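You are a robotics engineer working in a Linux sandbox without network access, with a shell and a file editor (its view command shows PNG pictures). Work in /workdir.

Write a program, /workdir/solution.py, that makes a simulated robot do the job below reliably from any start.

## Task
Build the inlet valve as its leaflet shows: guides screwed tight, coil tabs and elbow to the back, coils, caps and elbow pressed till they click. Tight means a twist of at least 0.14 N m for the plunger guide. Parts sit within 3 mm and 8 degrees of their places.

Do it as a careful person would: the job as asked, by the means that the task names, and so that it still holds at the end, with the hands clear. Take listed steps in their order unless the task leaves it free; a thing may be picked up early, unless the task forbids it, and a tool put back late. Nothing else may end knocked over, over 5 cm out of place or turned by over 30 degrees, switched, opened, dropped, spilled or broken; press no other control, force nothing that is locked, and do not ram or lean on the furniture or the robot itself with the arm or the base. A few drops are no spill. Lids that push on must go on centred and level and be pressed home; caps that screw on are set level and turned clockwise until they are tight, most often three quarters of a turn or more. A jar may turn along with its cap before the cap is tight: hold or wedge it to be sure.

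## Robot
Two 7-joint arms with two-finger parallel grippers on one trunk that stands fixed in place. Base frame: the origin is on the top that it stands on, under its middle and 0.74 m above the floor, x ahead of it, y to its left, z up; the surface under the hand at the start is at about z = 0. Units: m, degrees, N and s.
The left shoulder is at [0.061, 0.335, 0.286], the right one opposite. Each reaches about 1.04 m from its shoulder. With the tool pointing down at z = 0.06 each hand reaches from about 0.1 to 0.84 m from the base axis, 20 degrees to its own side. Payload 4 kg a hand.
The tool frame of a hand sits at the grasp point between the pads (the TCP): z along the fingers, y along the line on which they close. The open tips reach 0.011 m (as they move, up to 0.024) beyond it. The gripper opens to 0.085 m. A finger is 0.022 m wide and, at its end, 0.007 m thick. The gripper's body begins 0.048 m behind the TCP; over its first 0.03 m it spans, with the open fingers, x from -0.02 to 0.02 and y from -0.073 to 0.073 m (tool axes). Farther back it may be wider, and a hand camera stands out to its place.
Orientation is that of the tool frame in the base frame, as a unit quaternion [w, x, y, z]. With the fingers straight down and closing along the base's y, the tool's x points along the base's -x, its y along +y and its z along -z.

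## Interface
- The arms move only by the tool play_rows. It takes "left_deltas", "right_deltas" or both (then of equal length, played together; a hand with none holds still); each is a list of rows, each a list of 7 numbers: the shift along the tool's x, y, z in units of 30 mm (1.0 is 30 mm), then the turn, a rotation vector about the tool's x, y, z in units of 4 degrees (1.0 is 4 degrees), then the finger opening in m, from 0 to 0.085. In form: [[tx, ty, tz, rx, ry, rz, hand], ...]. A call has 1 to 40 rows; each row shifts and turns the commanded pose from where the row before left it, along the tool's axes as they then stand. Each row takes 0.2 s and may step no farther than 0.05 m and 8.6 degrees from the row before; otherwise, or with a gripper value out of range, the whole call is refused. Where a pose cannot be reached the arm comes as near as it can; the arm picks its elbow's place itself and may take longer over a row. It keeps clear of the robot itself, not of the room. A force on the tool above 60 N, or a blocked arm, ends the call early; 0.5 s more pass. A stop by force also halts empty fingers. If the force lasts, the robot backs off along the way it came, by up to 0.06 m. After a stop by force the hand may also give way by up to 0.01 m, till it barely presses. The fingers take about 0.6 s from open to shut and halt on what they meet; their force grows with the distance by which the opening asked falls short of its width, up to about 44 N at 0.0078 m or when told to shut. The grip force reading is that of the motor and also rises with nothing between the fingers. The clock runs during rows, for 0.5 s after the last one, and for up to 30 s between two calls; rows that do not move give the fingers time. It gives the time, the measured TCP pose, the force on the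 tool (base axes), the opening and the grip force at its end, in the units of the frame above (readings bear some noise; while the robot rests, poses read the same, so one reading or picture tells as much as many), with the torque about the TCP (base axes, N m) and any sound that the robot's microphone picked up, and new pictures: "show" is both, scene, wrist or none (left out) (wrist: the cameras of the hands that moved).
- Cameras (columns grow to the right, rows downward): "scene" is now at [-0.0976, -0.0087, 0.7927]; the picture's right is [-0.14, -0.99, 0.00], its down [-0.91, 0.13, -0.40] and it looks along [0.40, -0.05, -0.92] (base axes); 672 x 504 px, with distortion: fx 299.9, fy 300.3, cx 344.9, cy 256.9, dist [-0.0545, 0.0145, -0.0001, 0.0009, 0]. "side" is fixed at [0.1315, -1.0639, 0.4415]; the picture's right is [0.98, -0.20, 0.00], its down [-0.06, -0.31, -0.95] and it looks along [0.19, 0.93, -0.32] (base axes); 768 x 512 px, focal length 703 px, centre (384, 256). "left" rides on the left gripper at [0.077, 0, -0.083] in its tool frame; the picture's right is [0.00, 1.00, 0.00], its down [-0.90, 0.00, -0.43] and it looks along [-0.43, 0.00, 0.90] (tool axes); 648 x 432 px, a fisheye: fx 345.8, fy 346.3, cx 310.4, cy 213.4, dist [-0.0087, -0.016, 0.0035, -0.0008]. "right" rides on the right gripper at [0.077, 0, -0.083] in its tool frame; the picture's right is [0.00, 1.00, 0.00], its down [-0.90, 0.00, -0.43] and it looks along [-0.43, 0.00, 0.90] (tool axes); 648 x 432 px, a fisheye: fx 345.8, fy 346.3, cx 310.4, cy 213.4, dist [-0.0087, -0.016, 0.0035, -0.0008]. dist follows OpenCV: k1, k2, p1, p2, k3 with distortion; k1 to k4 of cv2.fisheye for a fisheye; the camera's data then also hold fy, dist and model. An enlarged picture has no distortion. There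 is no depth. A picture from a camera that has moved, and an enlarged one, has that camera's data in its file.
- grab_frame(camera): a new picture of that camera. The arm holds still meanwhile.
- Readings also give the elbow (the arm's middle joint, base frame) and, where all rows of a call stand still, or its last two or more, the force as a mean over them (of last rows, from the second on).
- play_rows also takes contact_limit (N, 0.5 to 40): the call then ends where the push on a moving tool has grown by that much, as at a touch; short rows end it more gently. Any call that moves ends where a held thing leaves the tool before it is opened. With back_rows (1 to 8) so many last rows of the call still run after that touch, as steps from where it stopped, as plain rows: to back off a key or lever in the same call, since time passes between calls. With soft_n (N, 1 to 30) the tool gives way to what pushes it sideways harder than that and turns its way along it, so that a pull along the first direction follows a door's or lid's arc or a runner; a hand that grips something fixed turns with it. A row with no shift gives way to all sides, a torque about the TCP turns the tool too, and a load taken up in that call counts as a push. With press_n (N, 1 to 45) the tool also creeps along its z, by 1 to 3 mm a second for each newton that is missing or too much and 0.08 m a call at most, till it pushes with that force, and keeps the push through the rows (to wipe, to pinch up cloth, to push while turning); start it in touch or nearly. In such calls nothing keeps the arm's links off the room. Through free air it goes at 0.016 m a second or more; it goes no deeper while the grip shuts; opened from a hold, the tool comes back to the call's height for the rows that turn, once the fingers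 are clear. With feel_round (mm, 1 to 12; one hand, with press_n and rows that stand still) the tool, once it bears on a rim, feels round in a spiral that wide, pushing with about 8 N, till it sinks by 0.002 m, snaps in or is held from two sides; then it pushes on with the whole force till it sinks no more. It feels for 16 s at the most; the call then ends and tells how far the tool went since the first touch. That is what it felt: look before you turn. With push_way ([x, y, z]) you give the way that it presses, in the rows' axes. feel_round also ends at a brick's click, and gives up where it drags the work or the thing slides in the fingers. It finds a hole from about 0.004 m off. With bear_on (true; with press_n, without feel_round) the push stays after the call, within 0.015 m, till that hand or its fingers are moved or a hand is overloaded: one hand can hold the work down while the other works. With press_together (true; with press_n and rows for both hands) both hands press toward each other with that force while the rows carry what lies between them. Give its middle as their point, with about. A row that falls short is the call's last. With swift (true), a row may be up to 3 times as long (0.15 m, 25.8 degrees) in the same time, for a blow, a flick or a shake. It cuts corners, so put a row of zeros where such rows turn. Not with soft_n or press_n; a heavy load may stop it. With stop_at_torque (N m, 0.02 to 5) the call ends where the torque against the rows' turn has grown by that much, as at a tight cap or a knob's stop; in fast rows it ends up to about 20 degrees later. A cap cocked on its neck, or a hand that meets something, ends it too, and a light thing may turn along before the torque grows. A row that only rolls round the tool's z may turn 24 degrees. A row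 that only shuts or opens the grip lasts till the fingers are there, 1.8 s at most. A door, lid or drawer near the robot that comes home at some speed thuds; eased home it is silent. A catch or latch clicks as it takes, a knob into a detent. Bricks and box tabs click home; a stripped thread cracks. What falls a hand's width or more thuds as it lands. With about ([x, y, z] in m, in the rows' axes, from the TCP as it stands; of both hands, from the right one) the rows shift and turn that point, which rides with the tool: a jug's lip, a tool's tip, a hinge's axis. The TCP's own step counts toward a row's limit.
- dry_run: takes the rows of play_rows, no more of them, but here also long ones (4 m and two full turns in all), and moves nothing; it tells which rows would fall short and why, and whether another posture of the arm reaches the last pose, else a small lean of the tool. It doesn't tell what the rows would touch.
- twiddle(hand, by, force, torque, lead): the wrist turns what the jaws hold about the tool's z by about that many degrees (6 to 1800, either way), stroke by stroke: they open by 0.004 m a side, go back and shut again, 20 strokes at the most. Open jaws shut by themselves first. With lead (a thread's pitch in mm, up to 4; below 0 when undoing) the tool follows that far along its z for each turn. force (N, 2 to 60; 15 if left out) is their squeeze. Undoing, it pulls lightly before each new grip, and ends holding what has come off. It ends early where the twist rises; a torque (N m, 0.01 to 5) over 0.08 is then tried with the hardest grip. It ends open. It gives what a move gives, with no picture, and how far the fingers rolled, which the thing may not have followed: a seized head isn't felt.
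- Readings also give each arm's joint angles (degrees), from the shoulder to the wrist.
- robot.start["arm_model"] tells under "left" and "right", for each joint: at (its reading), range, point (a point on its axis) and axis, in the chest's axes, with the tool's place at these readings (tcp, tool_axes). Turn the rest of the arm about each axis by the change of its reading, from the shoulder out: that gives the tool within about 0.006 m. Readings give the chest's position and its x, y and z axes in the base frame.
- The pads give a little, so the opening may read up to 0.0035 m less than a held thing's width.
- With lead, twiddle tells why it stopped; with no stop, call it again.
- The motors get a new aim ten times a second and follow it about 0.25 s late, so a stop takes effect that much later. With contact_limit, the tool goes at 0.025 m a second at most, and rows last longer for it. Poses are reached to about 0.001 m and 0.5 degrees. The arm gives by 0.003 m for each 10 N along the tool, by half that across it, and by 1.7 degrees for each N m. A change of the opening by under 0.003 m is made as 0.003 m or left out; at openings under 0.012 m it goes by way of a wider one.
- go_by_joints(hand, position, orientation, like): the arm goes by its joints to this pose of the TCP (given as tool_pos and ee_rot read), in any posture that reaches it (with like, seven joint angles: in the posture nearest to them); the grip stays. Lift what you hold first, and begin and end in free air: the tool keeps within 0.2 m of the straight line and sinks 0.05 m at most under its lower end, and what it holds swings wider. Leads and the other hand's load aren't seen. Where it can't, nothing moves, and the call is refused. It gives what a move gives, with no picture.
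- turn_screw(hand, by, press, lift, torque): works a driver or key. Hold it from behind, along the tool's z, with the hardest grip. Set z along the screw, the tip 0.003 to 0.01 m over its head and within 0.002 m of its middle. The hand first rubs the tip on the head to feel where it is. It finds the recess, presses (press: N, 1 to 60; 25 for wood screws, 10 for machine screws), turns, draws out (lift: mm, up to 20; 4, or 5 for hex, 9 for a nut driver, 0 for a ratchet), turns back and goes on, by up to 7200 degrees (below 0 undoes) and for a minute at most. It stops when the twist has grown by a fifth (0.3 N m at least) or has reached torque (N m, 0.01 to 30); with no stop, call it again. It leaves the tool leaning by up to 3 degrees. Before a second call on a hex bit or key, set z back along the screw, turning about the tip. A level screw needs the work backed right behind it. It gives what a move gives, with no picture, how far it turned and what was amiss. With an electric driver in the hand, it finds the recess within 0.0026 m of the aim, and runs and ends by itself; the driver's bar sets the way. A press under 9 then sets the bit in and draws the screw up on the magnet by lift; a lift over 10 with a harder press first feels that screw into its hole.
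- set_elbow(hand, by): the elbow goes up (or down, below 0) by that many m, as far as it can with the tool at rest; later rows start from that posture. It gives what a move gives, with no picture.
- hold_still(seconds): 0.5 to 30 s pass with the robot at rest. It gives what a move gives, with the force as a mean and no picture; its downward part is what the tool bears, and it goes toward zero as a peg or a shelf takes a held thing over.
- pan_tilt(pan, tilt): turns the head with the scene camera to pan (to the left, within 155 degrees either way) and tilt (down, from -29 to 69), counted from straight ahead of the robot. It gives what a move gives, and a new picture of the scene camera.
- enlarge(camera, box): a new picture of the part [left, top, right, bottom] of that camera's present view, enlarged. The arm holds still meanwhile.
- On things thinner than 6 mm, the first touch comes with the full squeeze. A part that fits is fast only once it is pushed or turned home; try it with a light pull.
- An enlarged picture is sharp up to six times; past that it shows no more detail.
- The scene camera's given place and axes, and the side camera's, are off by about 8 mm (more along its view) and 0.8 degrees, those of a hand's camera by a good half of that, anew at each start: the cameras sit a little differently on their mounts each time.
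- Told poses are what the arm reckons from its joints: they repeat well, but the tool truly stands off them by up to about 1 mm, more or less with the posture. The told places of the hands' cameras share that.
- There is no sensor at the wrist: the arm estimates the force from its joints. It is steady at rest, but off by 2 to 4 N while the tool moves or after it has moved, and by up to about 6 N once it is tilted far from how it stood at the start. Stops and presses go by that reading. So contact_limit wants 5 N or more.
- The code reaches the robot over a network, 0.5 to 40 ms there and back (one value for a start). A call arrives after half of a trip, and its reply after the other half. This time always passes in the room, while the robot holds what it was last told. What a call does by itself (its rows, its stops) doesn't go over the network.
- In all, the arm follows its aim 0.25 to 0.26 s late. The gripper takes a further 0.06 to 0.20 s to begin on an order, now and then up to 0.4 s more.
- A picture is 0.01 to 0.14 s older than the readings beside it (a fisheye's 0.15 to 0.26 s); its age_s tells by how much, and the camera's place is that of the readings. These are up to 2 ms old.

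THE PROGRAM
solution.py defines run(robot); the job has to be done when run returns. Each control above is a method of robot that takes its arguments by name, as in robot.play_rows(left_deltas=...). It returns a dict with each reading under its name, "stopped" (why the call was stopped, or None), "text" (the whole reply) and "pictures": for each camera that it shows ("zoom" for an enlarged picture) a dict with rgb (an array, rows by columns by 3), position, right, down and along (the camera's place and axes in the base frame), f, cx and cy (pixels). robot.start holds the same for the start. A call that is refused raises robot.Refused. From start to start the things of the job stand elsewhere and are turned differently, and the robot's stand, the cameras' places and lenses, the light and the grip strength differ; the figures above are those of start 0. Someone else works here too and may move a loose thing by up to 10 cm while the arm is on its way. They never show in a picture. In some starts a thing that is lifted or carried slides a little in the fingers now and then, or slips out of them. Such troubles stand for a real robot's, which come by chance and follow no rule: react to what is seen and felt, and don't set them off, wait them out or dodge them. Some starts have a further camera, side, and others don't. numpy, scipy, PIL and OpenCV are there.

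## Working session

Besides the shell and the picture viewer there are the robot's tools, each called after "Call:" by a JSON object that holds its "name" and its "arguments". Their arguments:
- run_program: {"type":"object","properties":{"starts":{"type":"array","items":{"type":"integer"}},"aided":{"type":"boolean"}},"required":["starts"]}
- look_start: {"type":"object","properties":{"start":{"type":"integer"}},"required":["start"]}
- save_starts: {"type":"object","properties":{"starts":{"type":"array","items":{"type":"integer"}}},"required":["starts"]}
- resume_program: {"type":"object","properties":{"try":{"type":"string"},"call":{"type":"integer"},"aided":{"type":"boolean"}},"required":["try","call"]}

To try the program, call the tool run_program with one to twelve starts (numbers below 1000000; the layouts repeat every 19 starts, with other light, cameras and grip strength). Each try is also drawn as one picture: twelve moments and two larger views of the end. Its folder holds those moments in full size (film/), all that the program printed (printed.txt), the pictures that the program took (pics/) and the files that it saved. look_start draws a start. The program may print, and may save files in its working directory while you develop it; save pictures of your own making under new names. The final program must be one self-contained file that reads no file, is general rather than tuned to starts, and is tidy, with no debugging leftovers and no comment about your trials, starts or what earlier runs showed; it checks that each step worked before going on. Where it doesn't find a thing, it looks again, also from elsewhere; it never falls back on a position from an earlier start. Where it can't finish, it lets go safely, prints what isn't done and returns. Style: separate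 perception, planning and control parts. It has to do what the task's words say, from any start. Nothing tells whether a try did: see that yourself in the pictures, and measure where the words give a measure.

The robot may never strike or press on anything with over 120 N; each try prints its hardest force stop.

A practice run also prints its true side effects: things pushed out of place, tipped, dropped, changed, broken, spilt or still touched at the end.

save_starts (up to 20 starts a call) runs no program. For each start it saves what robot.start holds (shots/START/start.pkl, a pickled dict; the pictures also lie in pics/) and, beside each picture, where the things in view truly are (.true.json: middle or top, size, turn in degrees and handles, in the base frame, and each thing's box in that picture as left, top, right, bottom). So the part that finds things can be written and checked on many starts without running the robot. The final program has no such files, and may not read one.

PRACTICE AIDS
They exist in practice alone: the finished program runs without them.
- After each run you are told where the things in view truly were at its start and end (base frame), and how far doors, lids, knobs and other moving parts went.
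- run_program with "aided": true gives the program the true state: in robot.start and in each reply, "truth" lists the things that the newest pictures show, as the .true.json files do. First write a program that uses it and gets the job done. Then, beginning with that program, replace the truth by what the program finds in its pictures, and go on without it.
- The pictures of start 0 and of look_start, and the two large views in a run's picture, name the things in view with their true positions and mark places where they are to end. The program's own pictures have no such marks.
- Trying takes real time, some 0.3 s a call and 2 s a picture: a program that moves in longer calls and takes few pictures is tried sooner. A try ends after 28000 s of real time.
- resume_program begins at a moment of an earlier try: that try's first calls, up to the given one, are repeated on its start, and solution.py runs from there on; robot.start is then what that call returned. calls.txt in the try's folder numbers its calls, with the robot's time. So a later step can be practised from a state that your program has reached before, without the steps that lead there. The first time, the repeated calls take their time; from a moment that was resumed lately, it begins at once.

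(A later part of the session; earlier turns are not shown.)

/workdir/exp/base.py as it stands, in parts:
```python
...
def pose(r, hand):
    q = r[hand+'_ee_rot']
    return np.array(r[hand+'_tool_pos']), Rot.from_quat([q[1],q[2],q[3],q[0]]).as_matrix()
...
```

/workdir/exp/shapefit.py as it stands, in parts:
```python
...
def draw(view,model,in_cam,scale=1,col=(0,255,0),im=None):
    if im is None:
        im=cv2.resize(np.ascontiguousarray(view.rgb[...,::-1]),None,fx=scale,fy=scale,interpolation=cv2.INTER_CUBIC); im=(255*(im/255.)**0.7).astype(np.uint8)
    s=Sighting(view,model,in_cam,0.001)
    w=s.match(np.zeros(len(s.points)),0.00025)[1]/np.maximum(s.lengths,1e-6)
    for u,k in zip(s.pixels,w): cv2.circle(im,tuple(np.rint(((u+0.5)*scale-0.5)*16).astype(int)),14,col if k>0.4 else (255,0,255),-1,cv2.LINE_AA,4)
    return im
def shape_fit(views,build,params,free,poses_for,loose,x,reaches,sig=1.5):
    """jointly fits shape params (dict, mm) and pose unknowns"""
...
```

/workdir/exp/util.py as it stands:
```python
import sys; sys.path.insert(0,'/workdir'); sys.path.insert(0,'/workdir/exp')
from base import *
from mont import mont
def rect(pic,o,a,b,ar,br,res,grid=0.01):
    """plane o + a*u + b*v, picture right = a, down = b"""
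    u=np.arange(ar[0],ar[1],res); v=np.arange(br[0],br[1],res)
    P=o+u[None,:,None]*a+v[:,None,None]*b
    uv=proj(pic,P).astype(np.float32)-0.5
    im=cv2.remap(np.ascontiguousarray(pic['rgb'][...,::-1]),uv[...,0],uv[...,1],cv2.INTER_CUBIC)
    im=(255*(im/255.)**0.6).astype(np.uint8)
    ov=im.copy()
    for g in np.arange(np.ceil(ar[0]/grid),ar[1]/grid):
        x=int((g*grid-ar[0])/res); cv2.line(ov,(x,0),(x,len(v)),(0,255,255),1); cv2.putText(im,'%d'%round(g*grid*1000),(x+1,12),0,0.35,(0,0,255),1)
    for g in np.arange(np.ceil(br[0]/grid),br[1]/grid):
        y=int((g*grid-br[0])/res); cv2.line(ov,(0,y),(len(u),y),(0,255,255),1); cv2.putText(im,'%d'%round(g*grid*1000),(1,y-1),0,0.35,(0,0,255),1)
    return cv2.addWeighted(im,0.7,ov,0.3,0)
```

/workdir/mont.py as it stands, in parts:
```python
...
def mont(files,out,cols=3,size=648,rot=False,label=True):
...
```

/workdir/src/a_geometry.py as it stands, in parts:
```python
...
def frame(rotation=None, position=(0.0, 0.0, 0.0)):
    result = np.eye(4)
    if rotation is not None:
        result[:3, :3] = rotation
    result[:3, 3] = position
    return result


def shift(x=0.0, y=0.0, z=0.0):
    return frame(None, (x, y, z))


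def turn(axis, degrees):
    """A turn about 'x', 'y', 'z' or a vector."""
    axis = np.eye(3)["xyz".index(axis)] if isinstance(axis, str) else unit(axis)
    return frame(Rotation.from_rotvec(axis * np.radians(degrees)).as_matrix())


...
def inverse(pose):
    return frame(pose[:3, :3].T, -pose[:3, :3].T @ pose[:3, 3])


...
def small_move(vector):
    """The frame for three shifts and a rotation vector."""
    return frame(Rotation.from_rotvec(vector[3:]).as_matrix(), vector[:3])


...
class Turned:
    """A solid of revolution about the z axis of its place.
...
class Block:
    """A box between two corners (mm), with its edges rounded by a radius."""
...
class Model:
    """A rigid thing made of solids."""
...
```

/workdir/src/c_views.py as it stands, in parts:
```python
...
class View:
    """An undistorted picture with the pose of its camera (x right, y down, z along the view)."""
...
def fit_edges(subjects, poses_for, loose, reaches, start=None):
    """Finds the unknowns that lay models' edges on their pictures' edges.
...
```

View /workdir/pics/a.png

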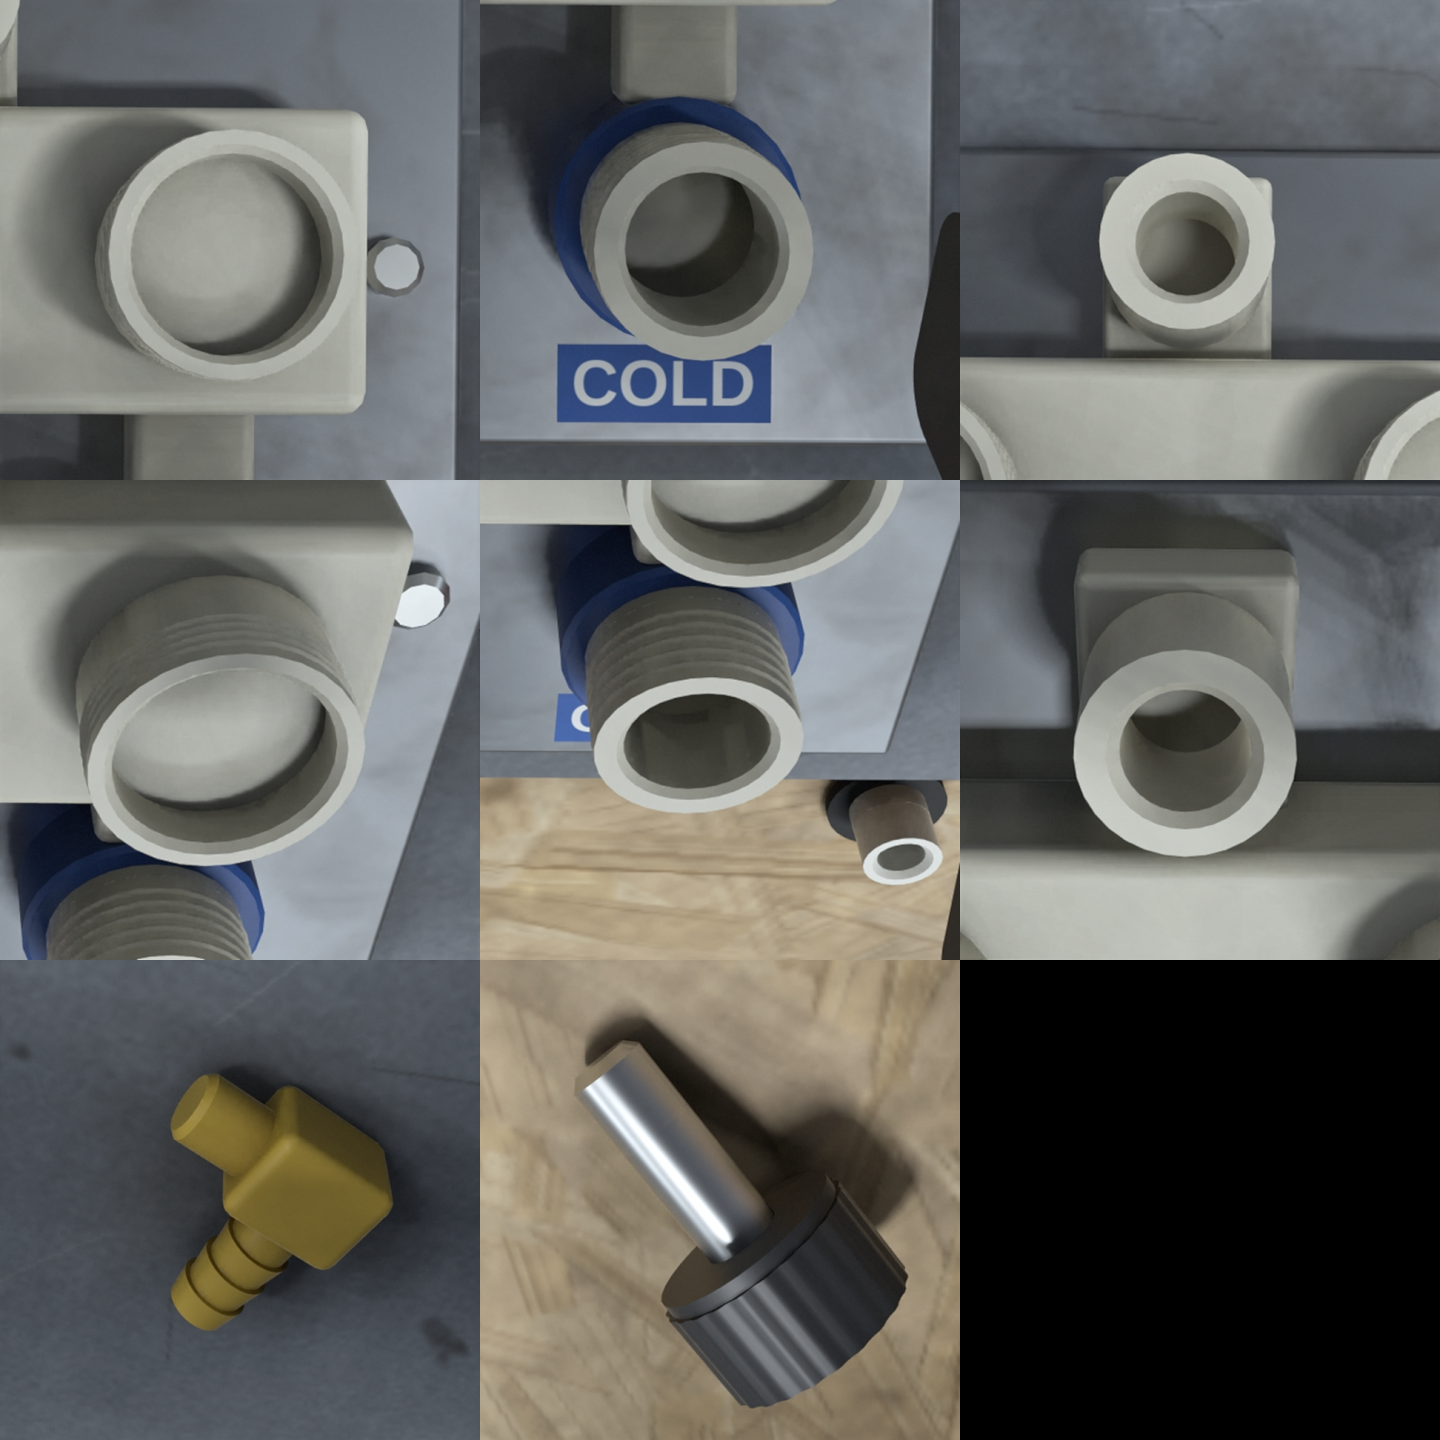

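```bash
cd /workdir/exp; cat > valvefit3.py <<'E'
from shapefit import *
L=[l for l in pickle.load(open('/workdir/runs/007_start3/log.pkl','rb')) if l['tag'][0] in('valve','socket')]
L2=[l for l in pickle.load(open('/workdir/runs/006_start3/log.pkl','rb')) if l['tag'][0]=='valve']
grp=list(np.cumsum([l['tag'][0]=='valve' for l in L+L2])-1); L=L+L2
views=[View(l['pic']) for l in L]
def tube(ro,ri,ch,z0,zf,z1,x,y): return Turned([(0,z0,'w'),(ro,z0,'w'),(ro,z1,'w'),(ri+ch,z1,'w'),(ri,z1-ch,'w'),(ri,zf,'w'),(0,zf,'w')],shift(x*MM,y*MM))
def build(p):
    s=[Block((p['px0'],-p['py'],p['pb']),(p['px1'],p['py'],p['plate']))]
    s+=[Block((p['bx0'],-p['by'],p['plate']-2),(p['bx1'],p['by'],p['bz']),rounding=2.5)]
    for y in(-p['y'],p['y']):
        s+=[tube(p['sro'],p['sri'],p['sc'],p['bz'],p['sf'],p['sz'],p['sx'],y),tube(p['iro'],p['iri'],p['ic'],p['cz'],p['if'],p['iz'],p['ix'],y),
            Turned([(0,p['plate'],'w'),(p['cr'],p['plate'],'w'),(p['cr'],p['cz'],'w'),(0,p['cz'],'w')],shift(p['ix']*MM,y*MM))]
        s+=[Block((p['ix']+14,y-p['aw'],p['plate']-1),(p['bx0']+3,y+p['aw'],p['az']),rounding=1.5)]
    s+=[tube(p['oro'],p['ori'],p['oc'],p['oaz'],p['of'],p['oz'],p['ox'],0),Block((p['bx1']-3,-p['ow'],p['plate']-1),(p['oe'],p['ow'],p['oaz']),rounding=1.5)]
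    return Model(s,1.5*MM)
P=dict(px0=-65,px1=65,py=71,pb=0,plate=12,bx0=-3,bx1=35,by=54,bz=31,y=34,sro=15,sri=12,sc=1,sf=38,sz=46,sx=17,iro=13.2,iri=9.2,ic=1,iz=39.6,ix=-32,cr=16.5,cz=22.5,az=22,aw=8,oro=10.6,ori=6.2,oc=1.2,oz=35.6,ox=48,oaz=22,ow=11,oe=59)
P['if']=26;P['of']=22
V0=shift(0.271,0.02,0.011)@small_move([.0016,.0012,.0016,0,0,-.007]); HE=small_move([.0011,-.0019,0,-.0054,.0035,-.0015])
n=max(grp)+1
def pf(x):
    V=V0@small_move([x[0],x[1],x[2],0,0,x[3]]); H=HE@small_move(x[4:10]); G=[small_move(x[10+6*g:16+6*g]) for g in range(n)]
    return [inverse(v.told@H@G[g])@V for v,g in zip(views,grp)]
loose=[.003]*3+[.01]+[.003]*3+[.01]*3+([.0004]*3+[.001]*3)*n
x,sup=fit_edges([(v,build(P)) for v in views],pf,loose,[.002,.0015,.001]); print(sup.round(2))
free=[k for k in P if k!='sz']
P,x=shape_fit(views,build,P,free,pf,loose,x,[.0012,.001,.0008,.0007,.0006,.0005,.0004],sig=2)
print(x[:10]); print((x[10:].reshape(-1,6)*1000).round(2))
poses=pf(x); pickle.dump((P,poses),open('/workdir/exp/valve3.pkl','wb'))
mont([draw(views[i],build(P),poses[i]) for i in(5,6,7,8,9,10)],'/workdir/pics/a.png',3,560)
E
time python3 valvefit3.py
```

```text
[0.53 0.63 0.65 0.51 0.51 0.55 0.72 0.61 0.48 0.58 0.75 0.59 0.49 0.56 0.77 0.64 0.6  0.62 0.61 0.62 0.56 0.49 0.56 0.45 0.53]
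{'px0': '-65.38(0.83)', 'px1': '65.13(0.75)', 'py': '71.18(0.42)', 'pb': '-0.27(0.31)', 'plate': '13.08(0.20)', 'bx0': '-3.11(0.70)', 'bx1': '34.90(0.70)', 'by': '53.98(0.32)', 'bz': '31.91(0.11)', 'y': '34.12(0.20)', 'sro': '14.71(0.09)', 'sri': '12.24(0.07)', 'sc': '1.01(0.03)', 'sf': '39.37(0.09)', 'sx': '16.80(0.69)', 'iro': '13.28(0.08)', 'iri': '9.29(0.06)', 'ic': '1.02(0.02)', 'iz': '40.08(0.05)', 'ix': '-32.25(0.74)', 'cr': '16.51(0.10)', 'cz': '23.19(0.15)', 'az': '22.96(0.19)', 'aw': '7.83(0.07)', 'oro': '10.60(0.06)', 'ori': '6.18(0.04)', 'oc': '1.24(0.04)', 'oz': '36.12(0.08)', 'ox': '48.01(0.72)', 'oaz': '22.27(0.17)', 'ow': '10.98(0.08)', 'oe': '59.87(0.74)', 'if': '26.20(0.16)', 'of': '22.22(0.21)'}
[ 0.0001 -0.0002 -0.0006  0.0029 -0.0002  0.0001  0.0024  0.0007  0.0007 -0.0025]
[[-0.73 -0.38 -0.08  1.21 -1.    1.17]
 [ 0.17  0.05  0.15 -0.2   0.58  0.73]
 [ 0.21  0.15 -0.07  1.13  0.43  0.59]
 [ 0.2  -0.33  0.02 -1.86 -0.35 -0.15]
 [-0.01 -0.15  0.19  0.37  0.3   0.43]
 [-0.28 -0.23  0.26  0.13 -0.33 -0.9 ]
 [-0.46  0.61  0.28 -0.69 -0.85 -0.7 ]
 [-0.4   0.28 -0.77 -0.8  -0.07 -0.73]
 [ 0.1  -0.11  0.13 -0.21  0.09  0.12]
 [ 0.58 -0.09 -0.03  1.12  0.88 -0.49]
 [-0.09 -0.04 -0.16 -0.97  0.13  0.12]
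 [ 0.27  0.16 -0.31  0.77  0.39  0.9 ]
 [ 0.43  0.07  0.45  0.02 -0.18 -1.12]]
real	1m1.243s
user	1m2.898s
sys	0m0.260s
```

View /workdir/pics/a.png

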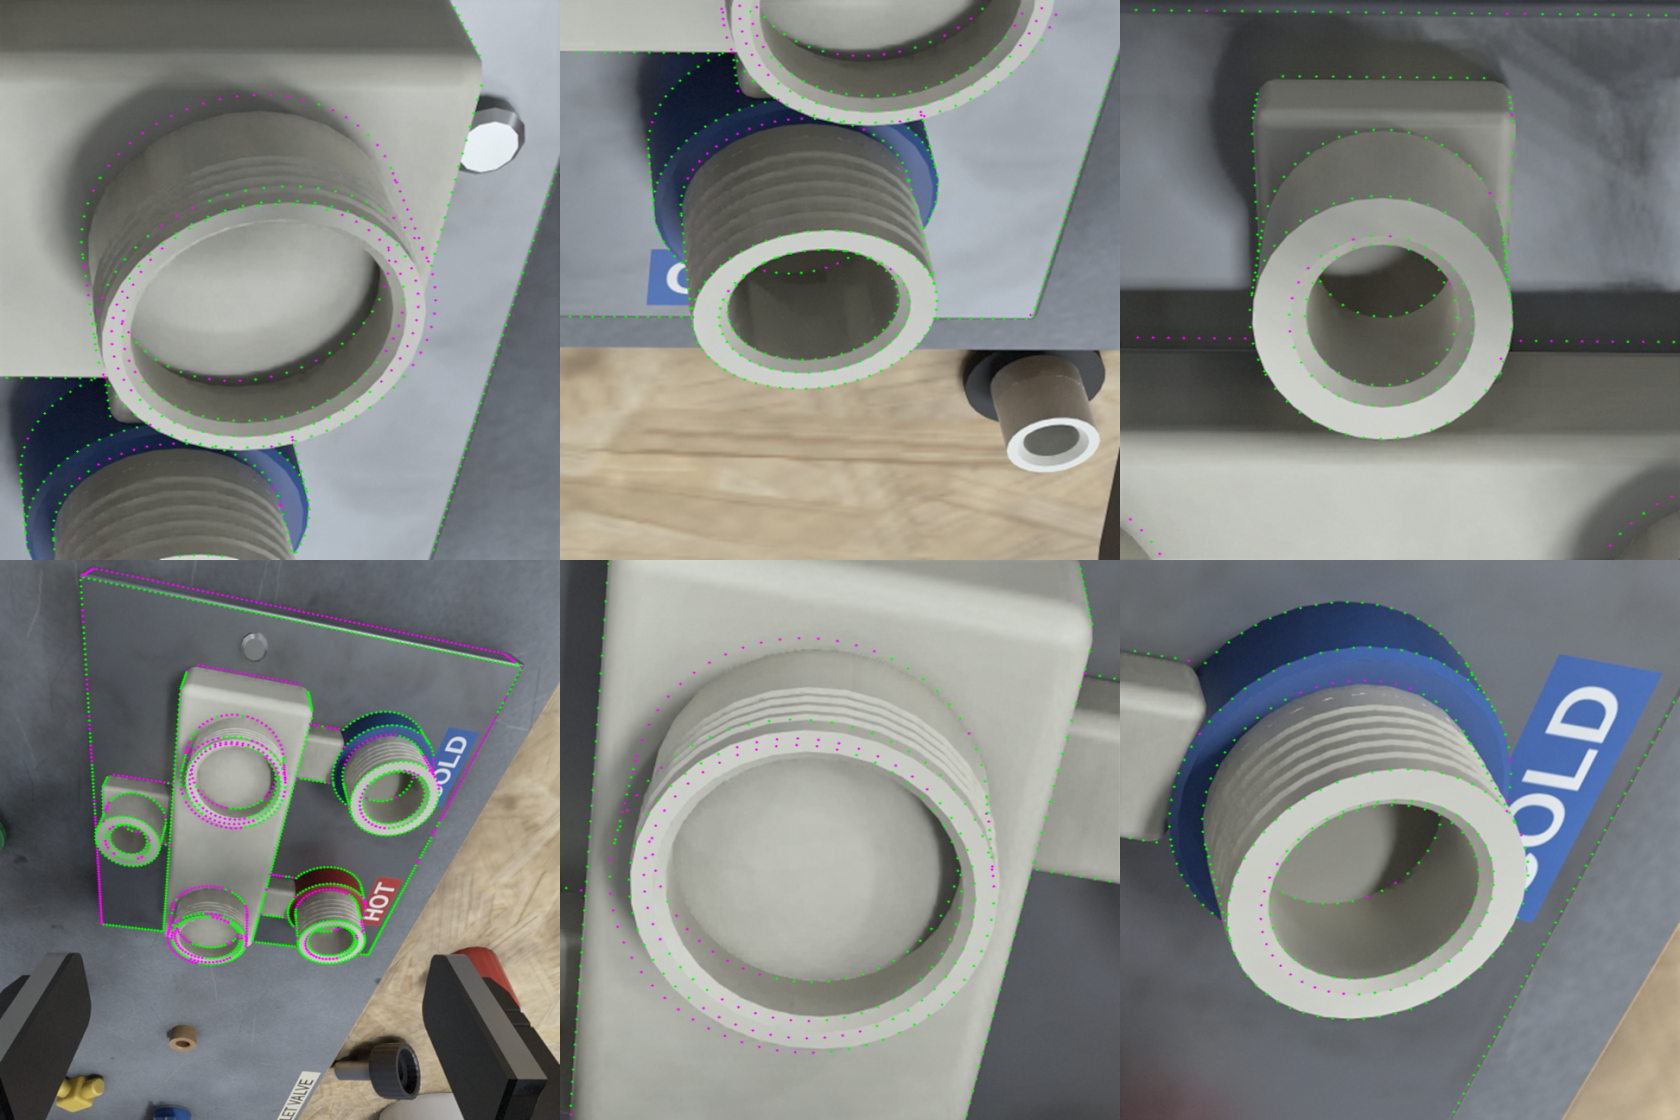

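```bash
cd /workdir/exp; sed -i "s/sro=15,sri=12,sc=1,sf=38,sz=46,sx=17/sro=14,sri=11.4,sc=1,sf=39,sz=46,sx=15.9/; s/plate=12,/plate=13,/; s/bz=31,/bz=32,/; s/iz=39.6/iz=40/; s/cz=22.5/cz=23/; s/oz=35.6/oz=36/; s/ix=-32,/ix=-32.1,/" valvefit3.py; python3 valvefit3.py | head -2 &
cat > partfit.py <<'E'
from shapefit import *
import json
L=pickle.load(open('/workdir/runs/007_start3/log.pkl','rb'))
def pic4(n):
    c=json.load(open(f'/workdir/runs/004_start0/pics/{n:03d}_zoom.json')); c={k:np.array(v) if isinstance(v,list) else v for k,v in c.items()}
    c['rgb']=cv2.imread(f'/workdir/runs/004_start0/pics/{n:03d}_zoom.png')[...,::-1].copy(); return c
g=lambda pic,o,a,b,r=0.03:rect(pic,o,a,b,(-r,r),(-r,r),r/240,0.005)
ims=[]
for n,c in((25,[0.261,-0.227,0.027]),(34,[0.404,-0.092,0.02])):
    pic=pic4(n); ims.append(g(pic,np.array(c),np.array([1,0,0]),np.array([0,-1,0]),0.04))
for n in ('filter screen','blue dust cap','red coil','valve diaphragm'):
    l=[l for l in L if l['tag']==('held',n)][0]; p,R=pose(l['read'],'right')
    ims.append(g(l['pic'],p+R[:,2]*0.03,R[:,1],R[:,2]))
mont(ims,'/workdir/pics/b.png',3,600)
E
python3 partfit.py; wait
```

```text
[0.61 0.84 0.68 0.56 0.64 0.82 0.82 0.64 0.61 0.84 0.81 0.75 0.58 0.77 0.8  0.74 0.69 0.69 0.69 0.7  0.69 0.61 0.65 0.61 0.61]
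{'px0': '-65.51(0.37)', 'px1': '65.01(0.40)', 'py': '71.20(0.41)', 'pb': '0.45(0.30)', 'plate': '13.97(0.19)', 'bx0': '-3.22(0.09)', 'bx1': '34.76(0.23)', 'by': '53.94(0.31)', 'bz': '32.97(0.10)', 'y': '34.12(0.20)', 'sro': '14.15(0.08)', 'sri': '11.45(0.07)', 'sc': '0.01(0.03)', 'sf': '41.02(0.07)', 'sx': '15.77(0.14)', 'iro': '13.29(0.08)', 'iri': '9.29(0.06)', 'ic': '1.02(0.02)', 'iz': '40.99(0.05)', 'ix': '-32.37(0.19)', 'cr': '16.50(0.10)', 'cz': '24.08(0.14)', 'az': '23.85(0.19)', 'aw': '7.84(0.07)', 'oro': '10.60(0.06)', 'ori': '6.19(0.04)', 'oc': '1.24(0.04)', 'oz': '37.00(0.07)', 'ox': '47.90(0.31)', 'oaz': '23.14(0.17)', 'ow': '10.99(0.08)', 'oe': '59.76(0.37)', 'if': '27.11(0.15)', 'of': '23.10(0.20)'}
```

View /workdir/pics/b.png

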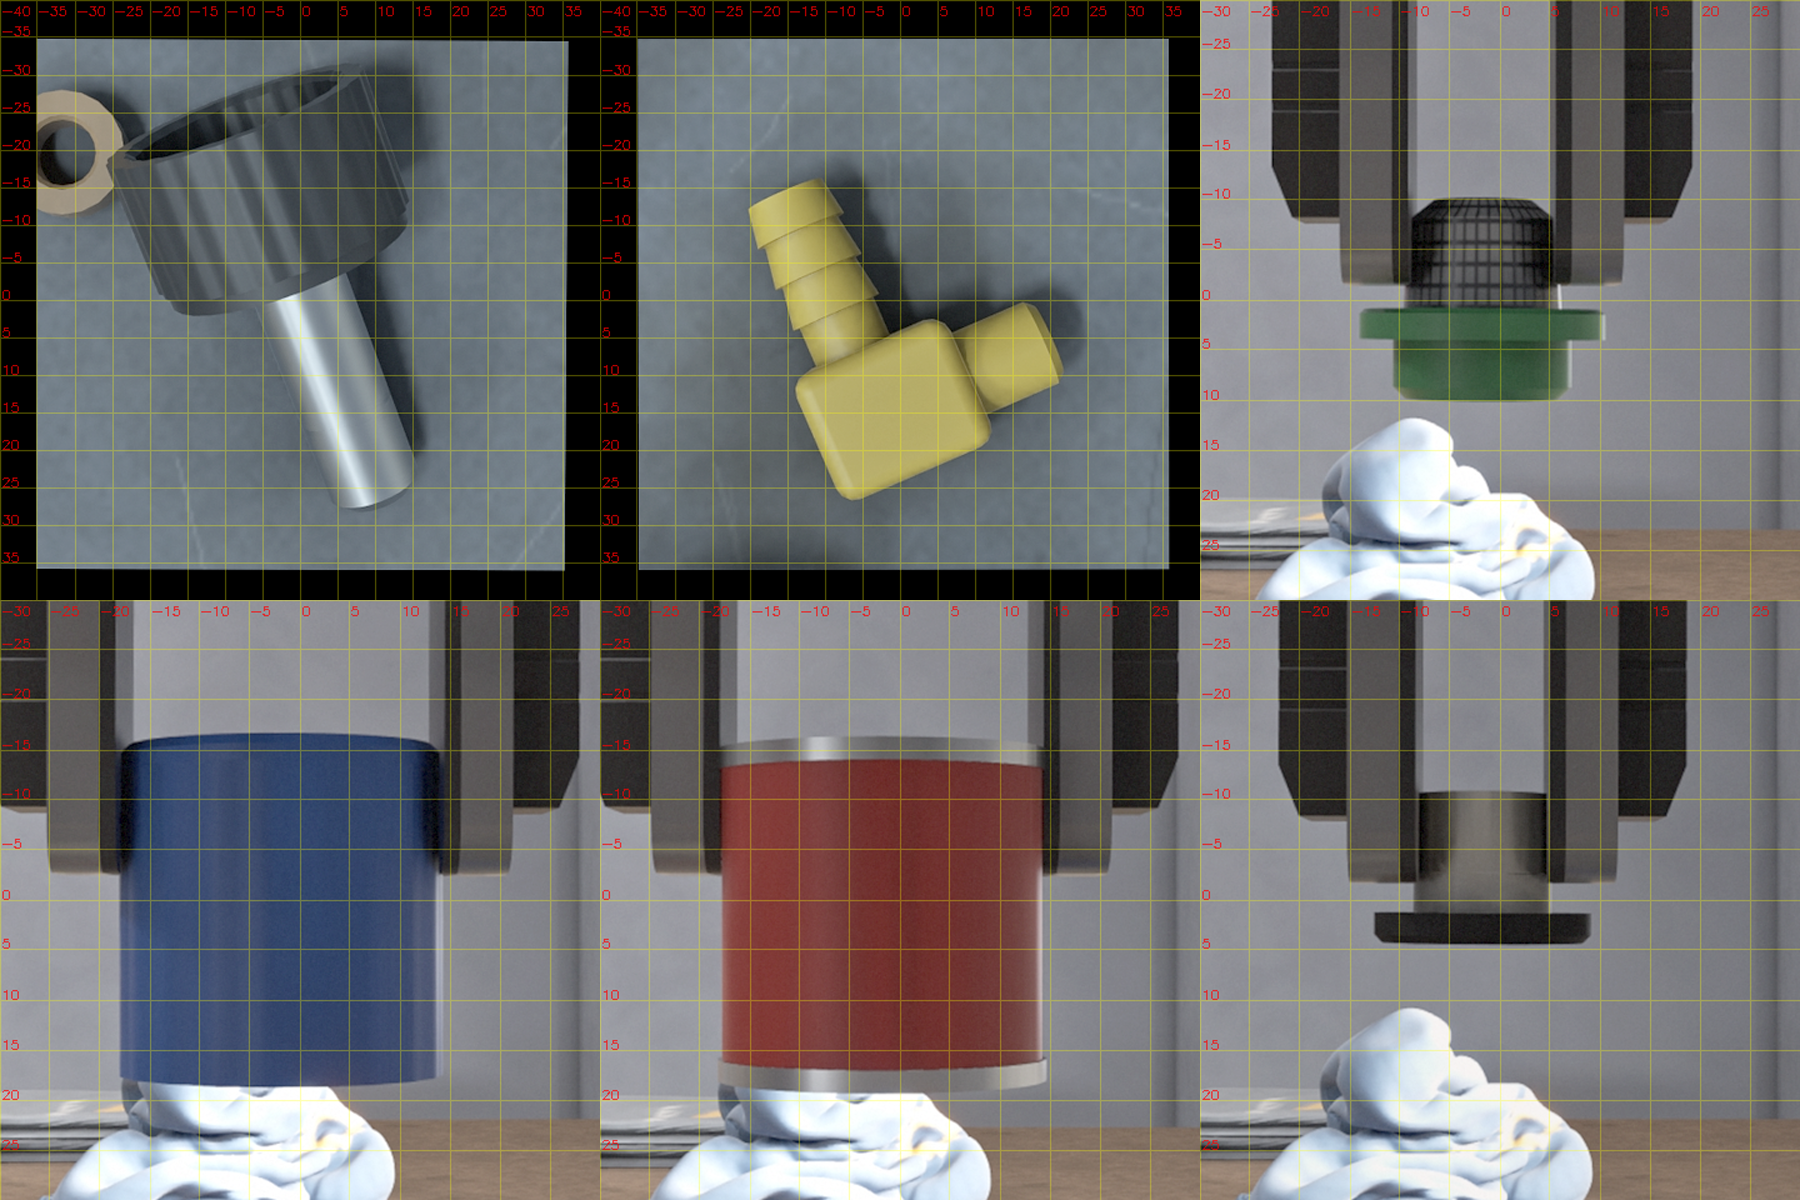

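```bash
cd /workdir/exp; cat > partfit2.py <<'E'
exec(open('partfit.py').read().split('g=lambda')[0])
def T_(pts,place=None): return Turned([(r,z,'w') for r,z in pts],place)
B={
'screen':(lambda p:Model([T_([(0,0),(p['r0']-p['c'],0),(p['r0'],p['c']),(p['r0'],p['z1']),(p['r1'],p['z1']),(p['r1'],p['z2']),(p['r2'],p['z2']),(p['r3'],p['z3']),(p['r4'],20),(0,20)])],MM),dict(r0=8.9,c=1,z1=6,r1=12.25,z2=9,r2=7.75,r3=7,z3=17.5,r4=5.3)),
'cap':(lambda p:Model([T_([(p['ri'],0),(p['r'],0),(p['r'],33-p['c']),(p['r']-p['c2'],33),(0,33),(0,31),(p['ri'],31)])],MM),dict(ri=13.7,r=16.3,c=1,c2=0.8)),
'coil':(lambda p:Model([T_([(p['rc'],0),(p['r'],0),(p['r'],p['t']),(p['r']-0.3,p['t']+0.01),(p['r']-0.3,32-p['t']),(p['r'],32.01-p['t']),(p['r'],32),(p['ri'],32),(p['ri'],p['zc'])]),Block((12,-p['w'],p['b0']),(p['bx'],p['w'],p['b1']),rounding=0.7)]+[Block((p['bx'],s*p['py']-.4,p['p0']),(p['px'],s*p['py']+.4,p['p1'])) for s in(-1,1)],MM),dict(rc=8.4,r=16.1,t=2,ri=6.9,zc=1.5,w=8.5,b0=16,b1=29,bx=22.5,py=4.3,p0=20,p1=26,px=30.5)),
'diaphragm':(lambda p:Model([T_([(0,0),(p['r']-p['c'],0),(p['r'],p['c']),(p['r'],p['t']),(p['ro'],p['t']),(p['ro'],15),(p['ri']+p['k'],15),(p['ri'],15-p['k']),(p['ri'],p['f']),(0,p['f'])])],MM),dict(r=10.9,c=0.7,t=3,ro=6.6,ri=4.2,k=0.9,f=7)),
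'guide':(lambda p:Model([T_([(p['ri'],0),(p['r'],0),(p['r'],p['h']),(p['r2'],p['h']+.01),(p['r2'],p['h2']),(p['rs'],p['h2']),(p['rs'],58-p['c']),(p['rs']-p['c'],58),(0,58),(0,19),(p['ri'],19)])],MM),dict(ri=15,r=17.6,h=19.5,r2=17,h2=22,rs=6.5,c=1.5)),
'elbow':(lambda p:Model([Block((-p['w'],-9,p['z0']),(p['w'],9,34),rounding=p['rr']),T_([(0,0),(p['r']-p['c'],0),(p['r'],p['c']),(p['r'],p['z0']+1),(0,p['z0']+1)]),
   T_([(0,8),(p['a'],8)]+[q for i in range(3) for q in((p['a'],p['e']-(3-i)*p['l']),(p['b'],p['e']-(3-i)*p['l']+.01))]+[(p['a'],p['e']),(0,p['e'])],shift(0,0,p['zb']*MM)@turn('y',90))],MM),dict(w=9,z0=12,rr=2,r=5.9,c=1,a=5,b=6.1,e=32,l=6,zb=25)),
}
he=small_move([.0009,-.0018,.0024,-.0047,.0042,-.004])
def held(name,z):
    out=[]
    for l in L:
        if l['tag'][1]!=name: continue
        p,R=pose(l['read'],'right'); v=View(l['pic'],he if l['cam']=='right' else None)
        if l['tag'][0]=='pre':
            t=[t for t in l['truth'] if t['name']==name]; t=min(t,key=lambda t:np.linalg.norm(np.array(t['centre'])-p)); T=shift(*t['centre'][:2],0.011)@turn('z',YAW)
        else: T=frame(R,p)@shift(0,0,z)@turn('y',180)@turn('z',180)
        out.append((v,inverse(v.pose)@T))
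    return out
ims=[]
for key in sys.argv[1:]:
    build,P=B[key]; YAW=171+90-180+180
    if key=='screen': S=held('filter screen',0.037)
    if key=='cap': S=held('blue dust cap',0.045)
    if key=='diaphragm': S=held('valve diaphragm',0.031)
    if key=='coil':
        YAW=171+90-180; S=held('red coil',0.044); S=[(v,T if i==0 else T@turn('z',180)) for i,(v,T) in enumerate(S)]
        S=[(v,T@turn('z',180)) for v,T in S]
        for n in(21,23): v=View(pic4(n)); S.append((v,inverse(v.pose)@shift(0.218,-0.387,0.011)@turn('z',109+90)))
    if key=='guide':
        T=shift(0.255,-0.225,0.0255)@turn('z',-68)@turn('y',107)@shift(0,0,-0.029); S=[(View(pic4(n)),T) for n in(25,27)]
        S=[(v,inverse(v.pose)@T) for v,T in S]
    if key=='elbow':
        T=shift(0.404+.0185,-0.092-.0055,0.02)@turn('z',113)@turn('x',-90); S=[(View(pic4(n)),T) for n in(34,37)]
        S=[(v,inverse(v.pose)@T) for v,T in S]
    views=[v for v,T in S]; poses=[]; m=build(P)
    for v,T in S:
        best=None
        for d in itertools.product((-.003,0,.003),repeat=2):
          for yaw in((0,90,180,270) if key=='coil' and d==(0,0) else (0,)):
            T1=shift(*d,0)@T@turn('z',yaw); C=shift(0,0,.015)
            x,s=fit_edges([(v,m)],lambda x:[T1@C@small_move(x)@inverse(C)],[.003]*3+[.05,.05,.1],[.005,.003,.002,.001,.0006])
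            if best is None or s[0]>best[0]: best=(s[0],T1@C@small_move(x)@inverse(C))
        poses.append(best[1]); print(key,round(best[0],2),end=' ')
    pf=lambda x:[T@small_move(x[6*i:6*i+6]) for i,T in enumerate(poses)]
    P,x=shape_fit(views,build,P,list(P),pf,([.003]*3+[.05]*3)*len(views),np.zeros(6*len(views)),[.001,.0008,.0006,.0005,.0004,.0004],sig=1.5)
    ims+=[draw(v,build(P),T) for v,T in zip(views,pf(x))][:4 if key!='coil' else 7]
mont(ims,'/workdir/pics/%s.png'%sys.argv[1],4,420)
E
python3 partfit2.py screen cap diaphragm & python3 partfit2.py coil guide elbow; wait
```

```text
screen 0.78 screen 0.57 screen 0.81 screen 0.73 screen 0.74 {'r0': '9.01(0.06)', 'c': '1.24(0.07)', 'z1': '5.98(0.06)', 'r1': '12.33(0.07)', 'z2': '8.57(0.07)', 'r2': '7.44(0.08)', 'r3': '7.37(0.07)', 'z3': '17.92(0.10)', 'r4': '5.09(0.08)'}
cap 0.9 cap 0.85 cap 0.87 cap 0.71 cap 0.7 {'ri': '14.82(0.08)', 'r': '16.25(0.05)', 'c': '1.00(0.06)', 'c2': '0.99(0.04)'}
diaphragm 0.72 diaphragm 0.62 diaphragm 0.86 diaphragm 0.77 diaphragm 0.79 {'r': '10.83(0.07)', 'c': '0.77(0.06)', 't': '3.00(0.06)', 'ro': '6.87(0.05)', 'ri': '4.19(0.06)', 'k': '1.11(0.07)', 'f': '7.12(0.29)'}
coil 0.89 coil 0.68 coil 0.86 coil 0.85 coil 0.85 coil 0.15 coil 0.14 {'rc': '8.33(0.06)', 'r': '15.98(0.02)', 't': '2.07(0.03)', 'ri': '6.88(0.04)', 'zc': '1.39(0.08)', 'w': '8.81(0.09)', 'b0': '16.21(0.56)', 'b1': '29.08(0.40)', 'bx': '22.04(0.23)', 'py': '4.44(0.07)', 'p0': '20.01(1.26)', 'p1': '25.59(0.70)', 'px': '29.79(0.38)'}
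guide 0.6 guide 0.76 {'ri': '15.20(0.22)', 'r': '17.33(0.06)', 'h': '18.66(0.08)', 'r2': '16.78(0.08)', 'h2': '21.15(0.07)', 'rs': '6.58(0.04)', 'c': '1.80(0.09)'}
elbow 0.74 elbow 0.77 {'w': '9.04(0.13)', 'z0': '11.94(0.13)', 'rr': '2.75(0.29)', 'r': '6.01(0.06)', 'c': '1.28(0.14)', 'a': '5.37(0.06)', 'b': '6.29(0.06)', 'e': '32.24(0.13)', 'l': '5.74(0.04)', 'zb': '24.96(0.12)'}
```

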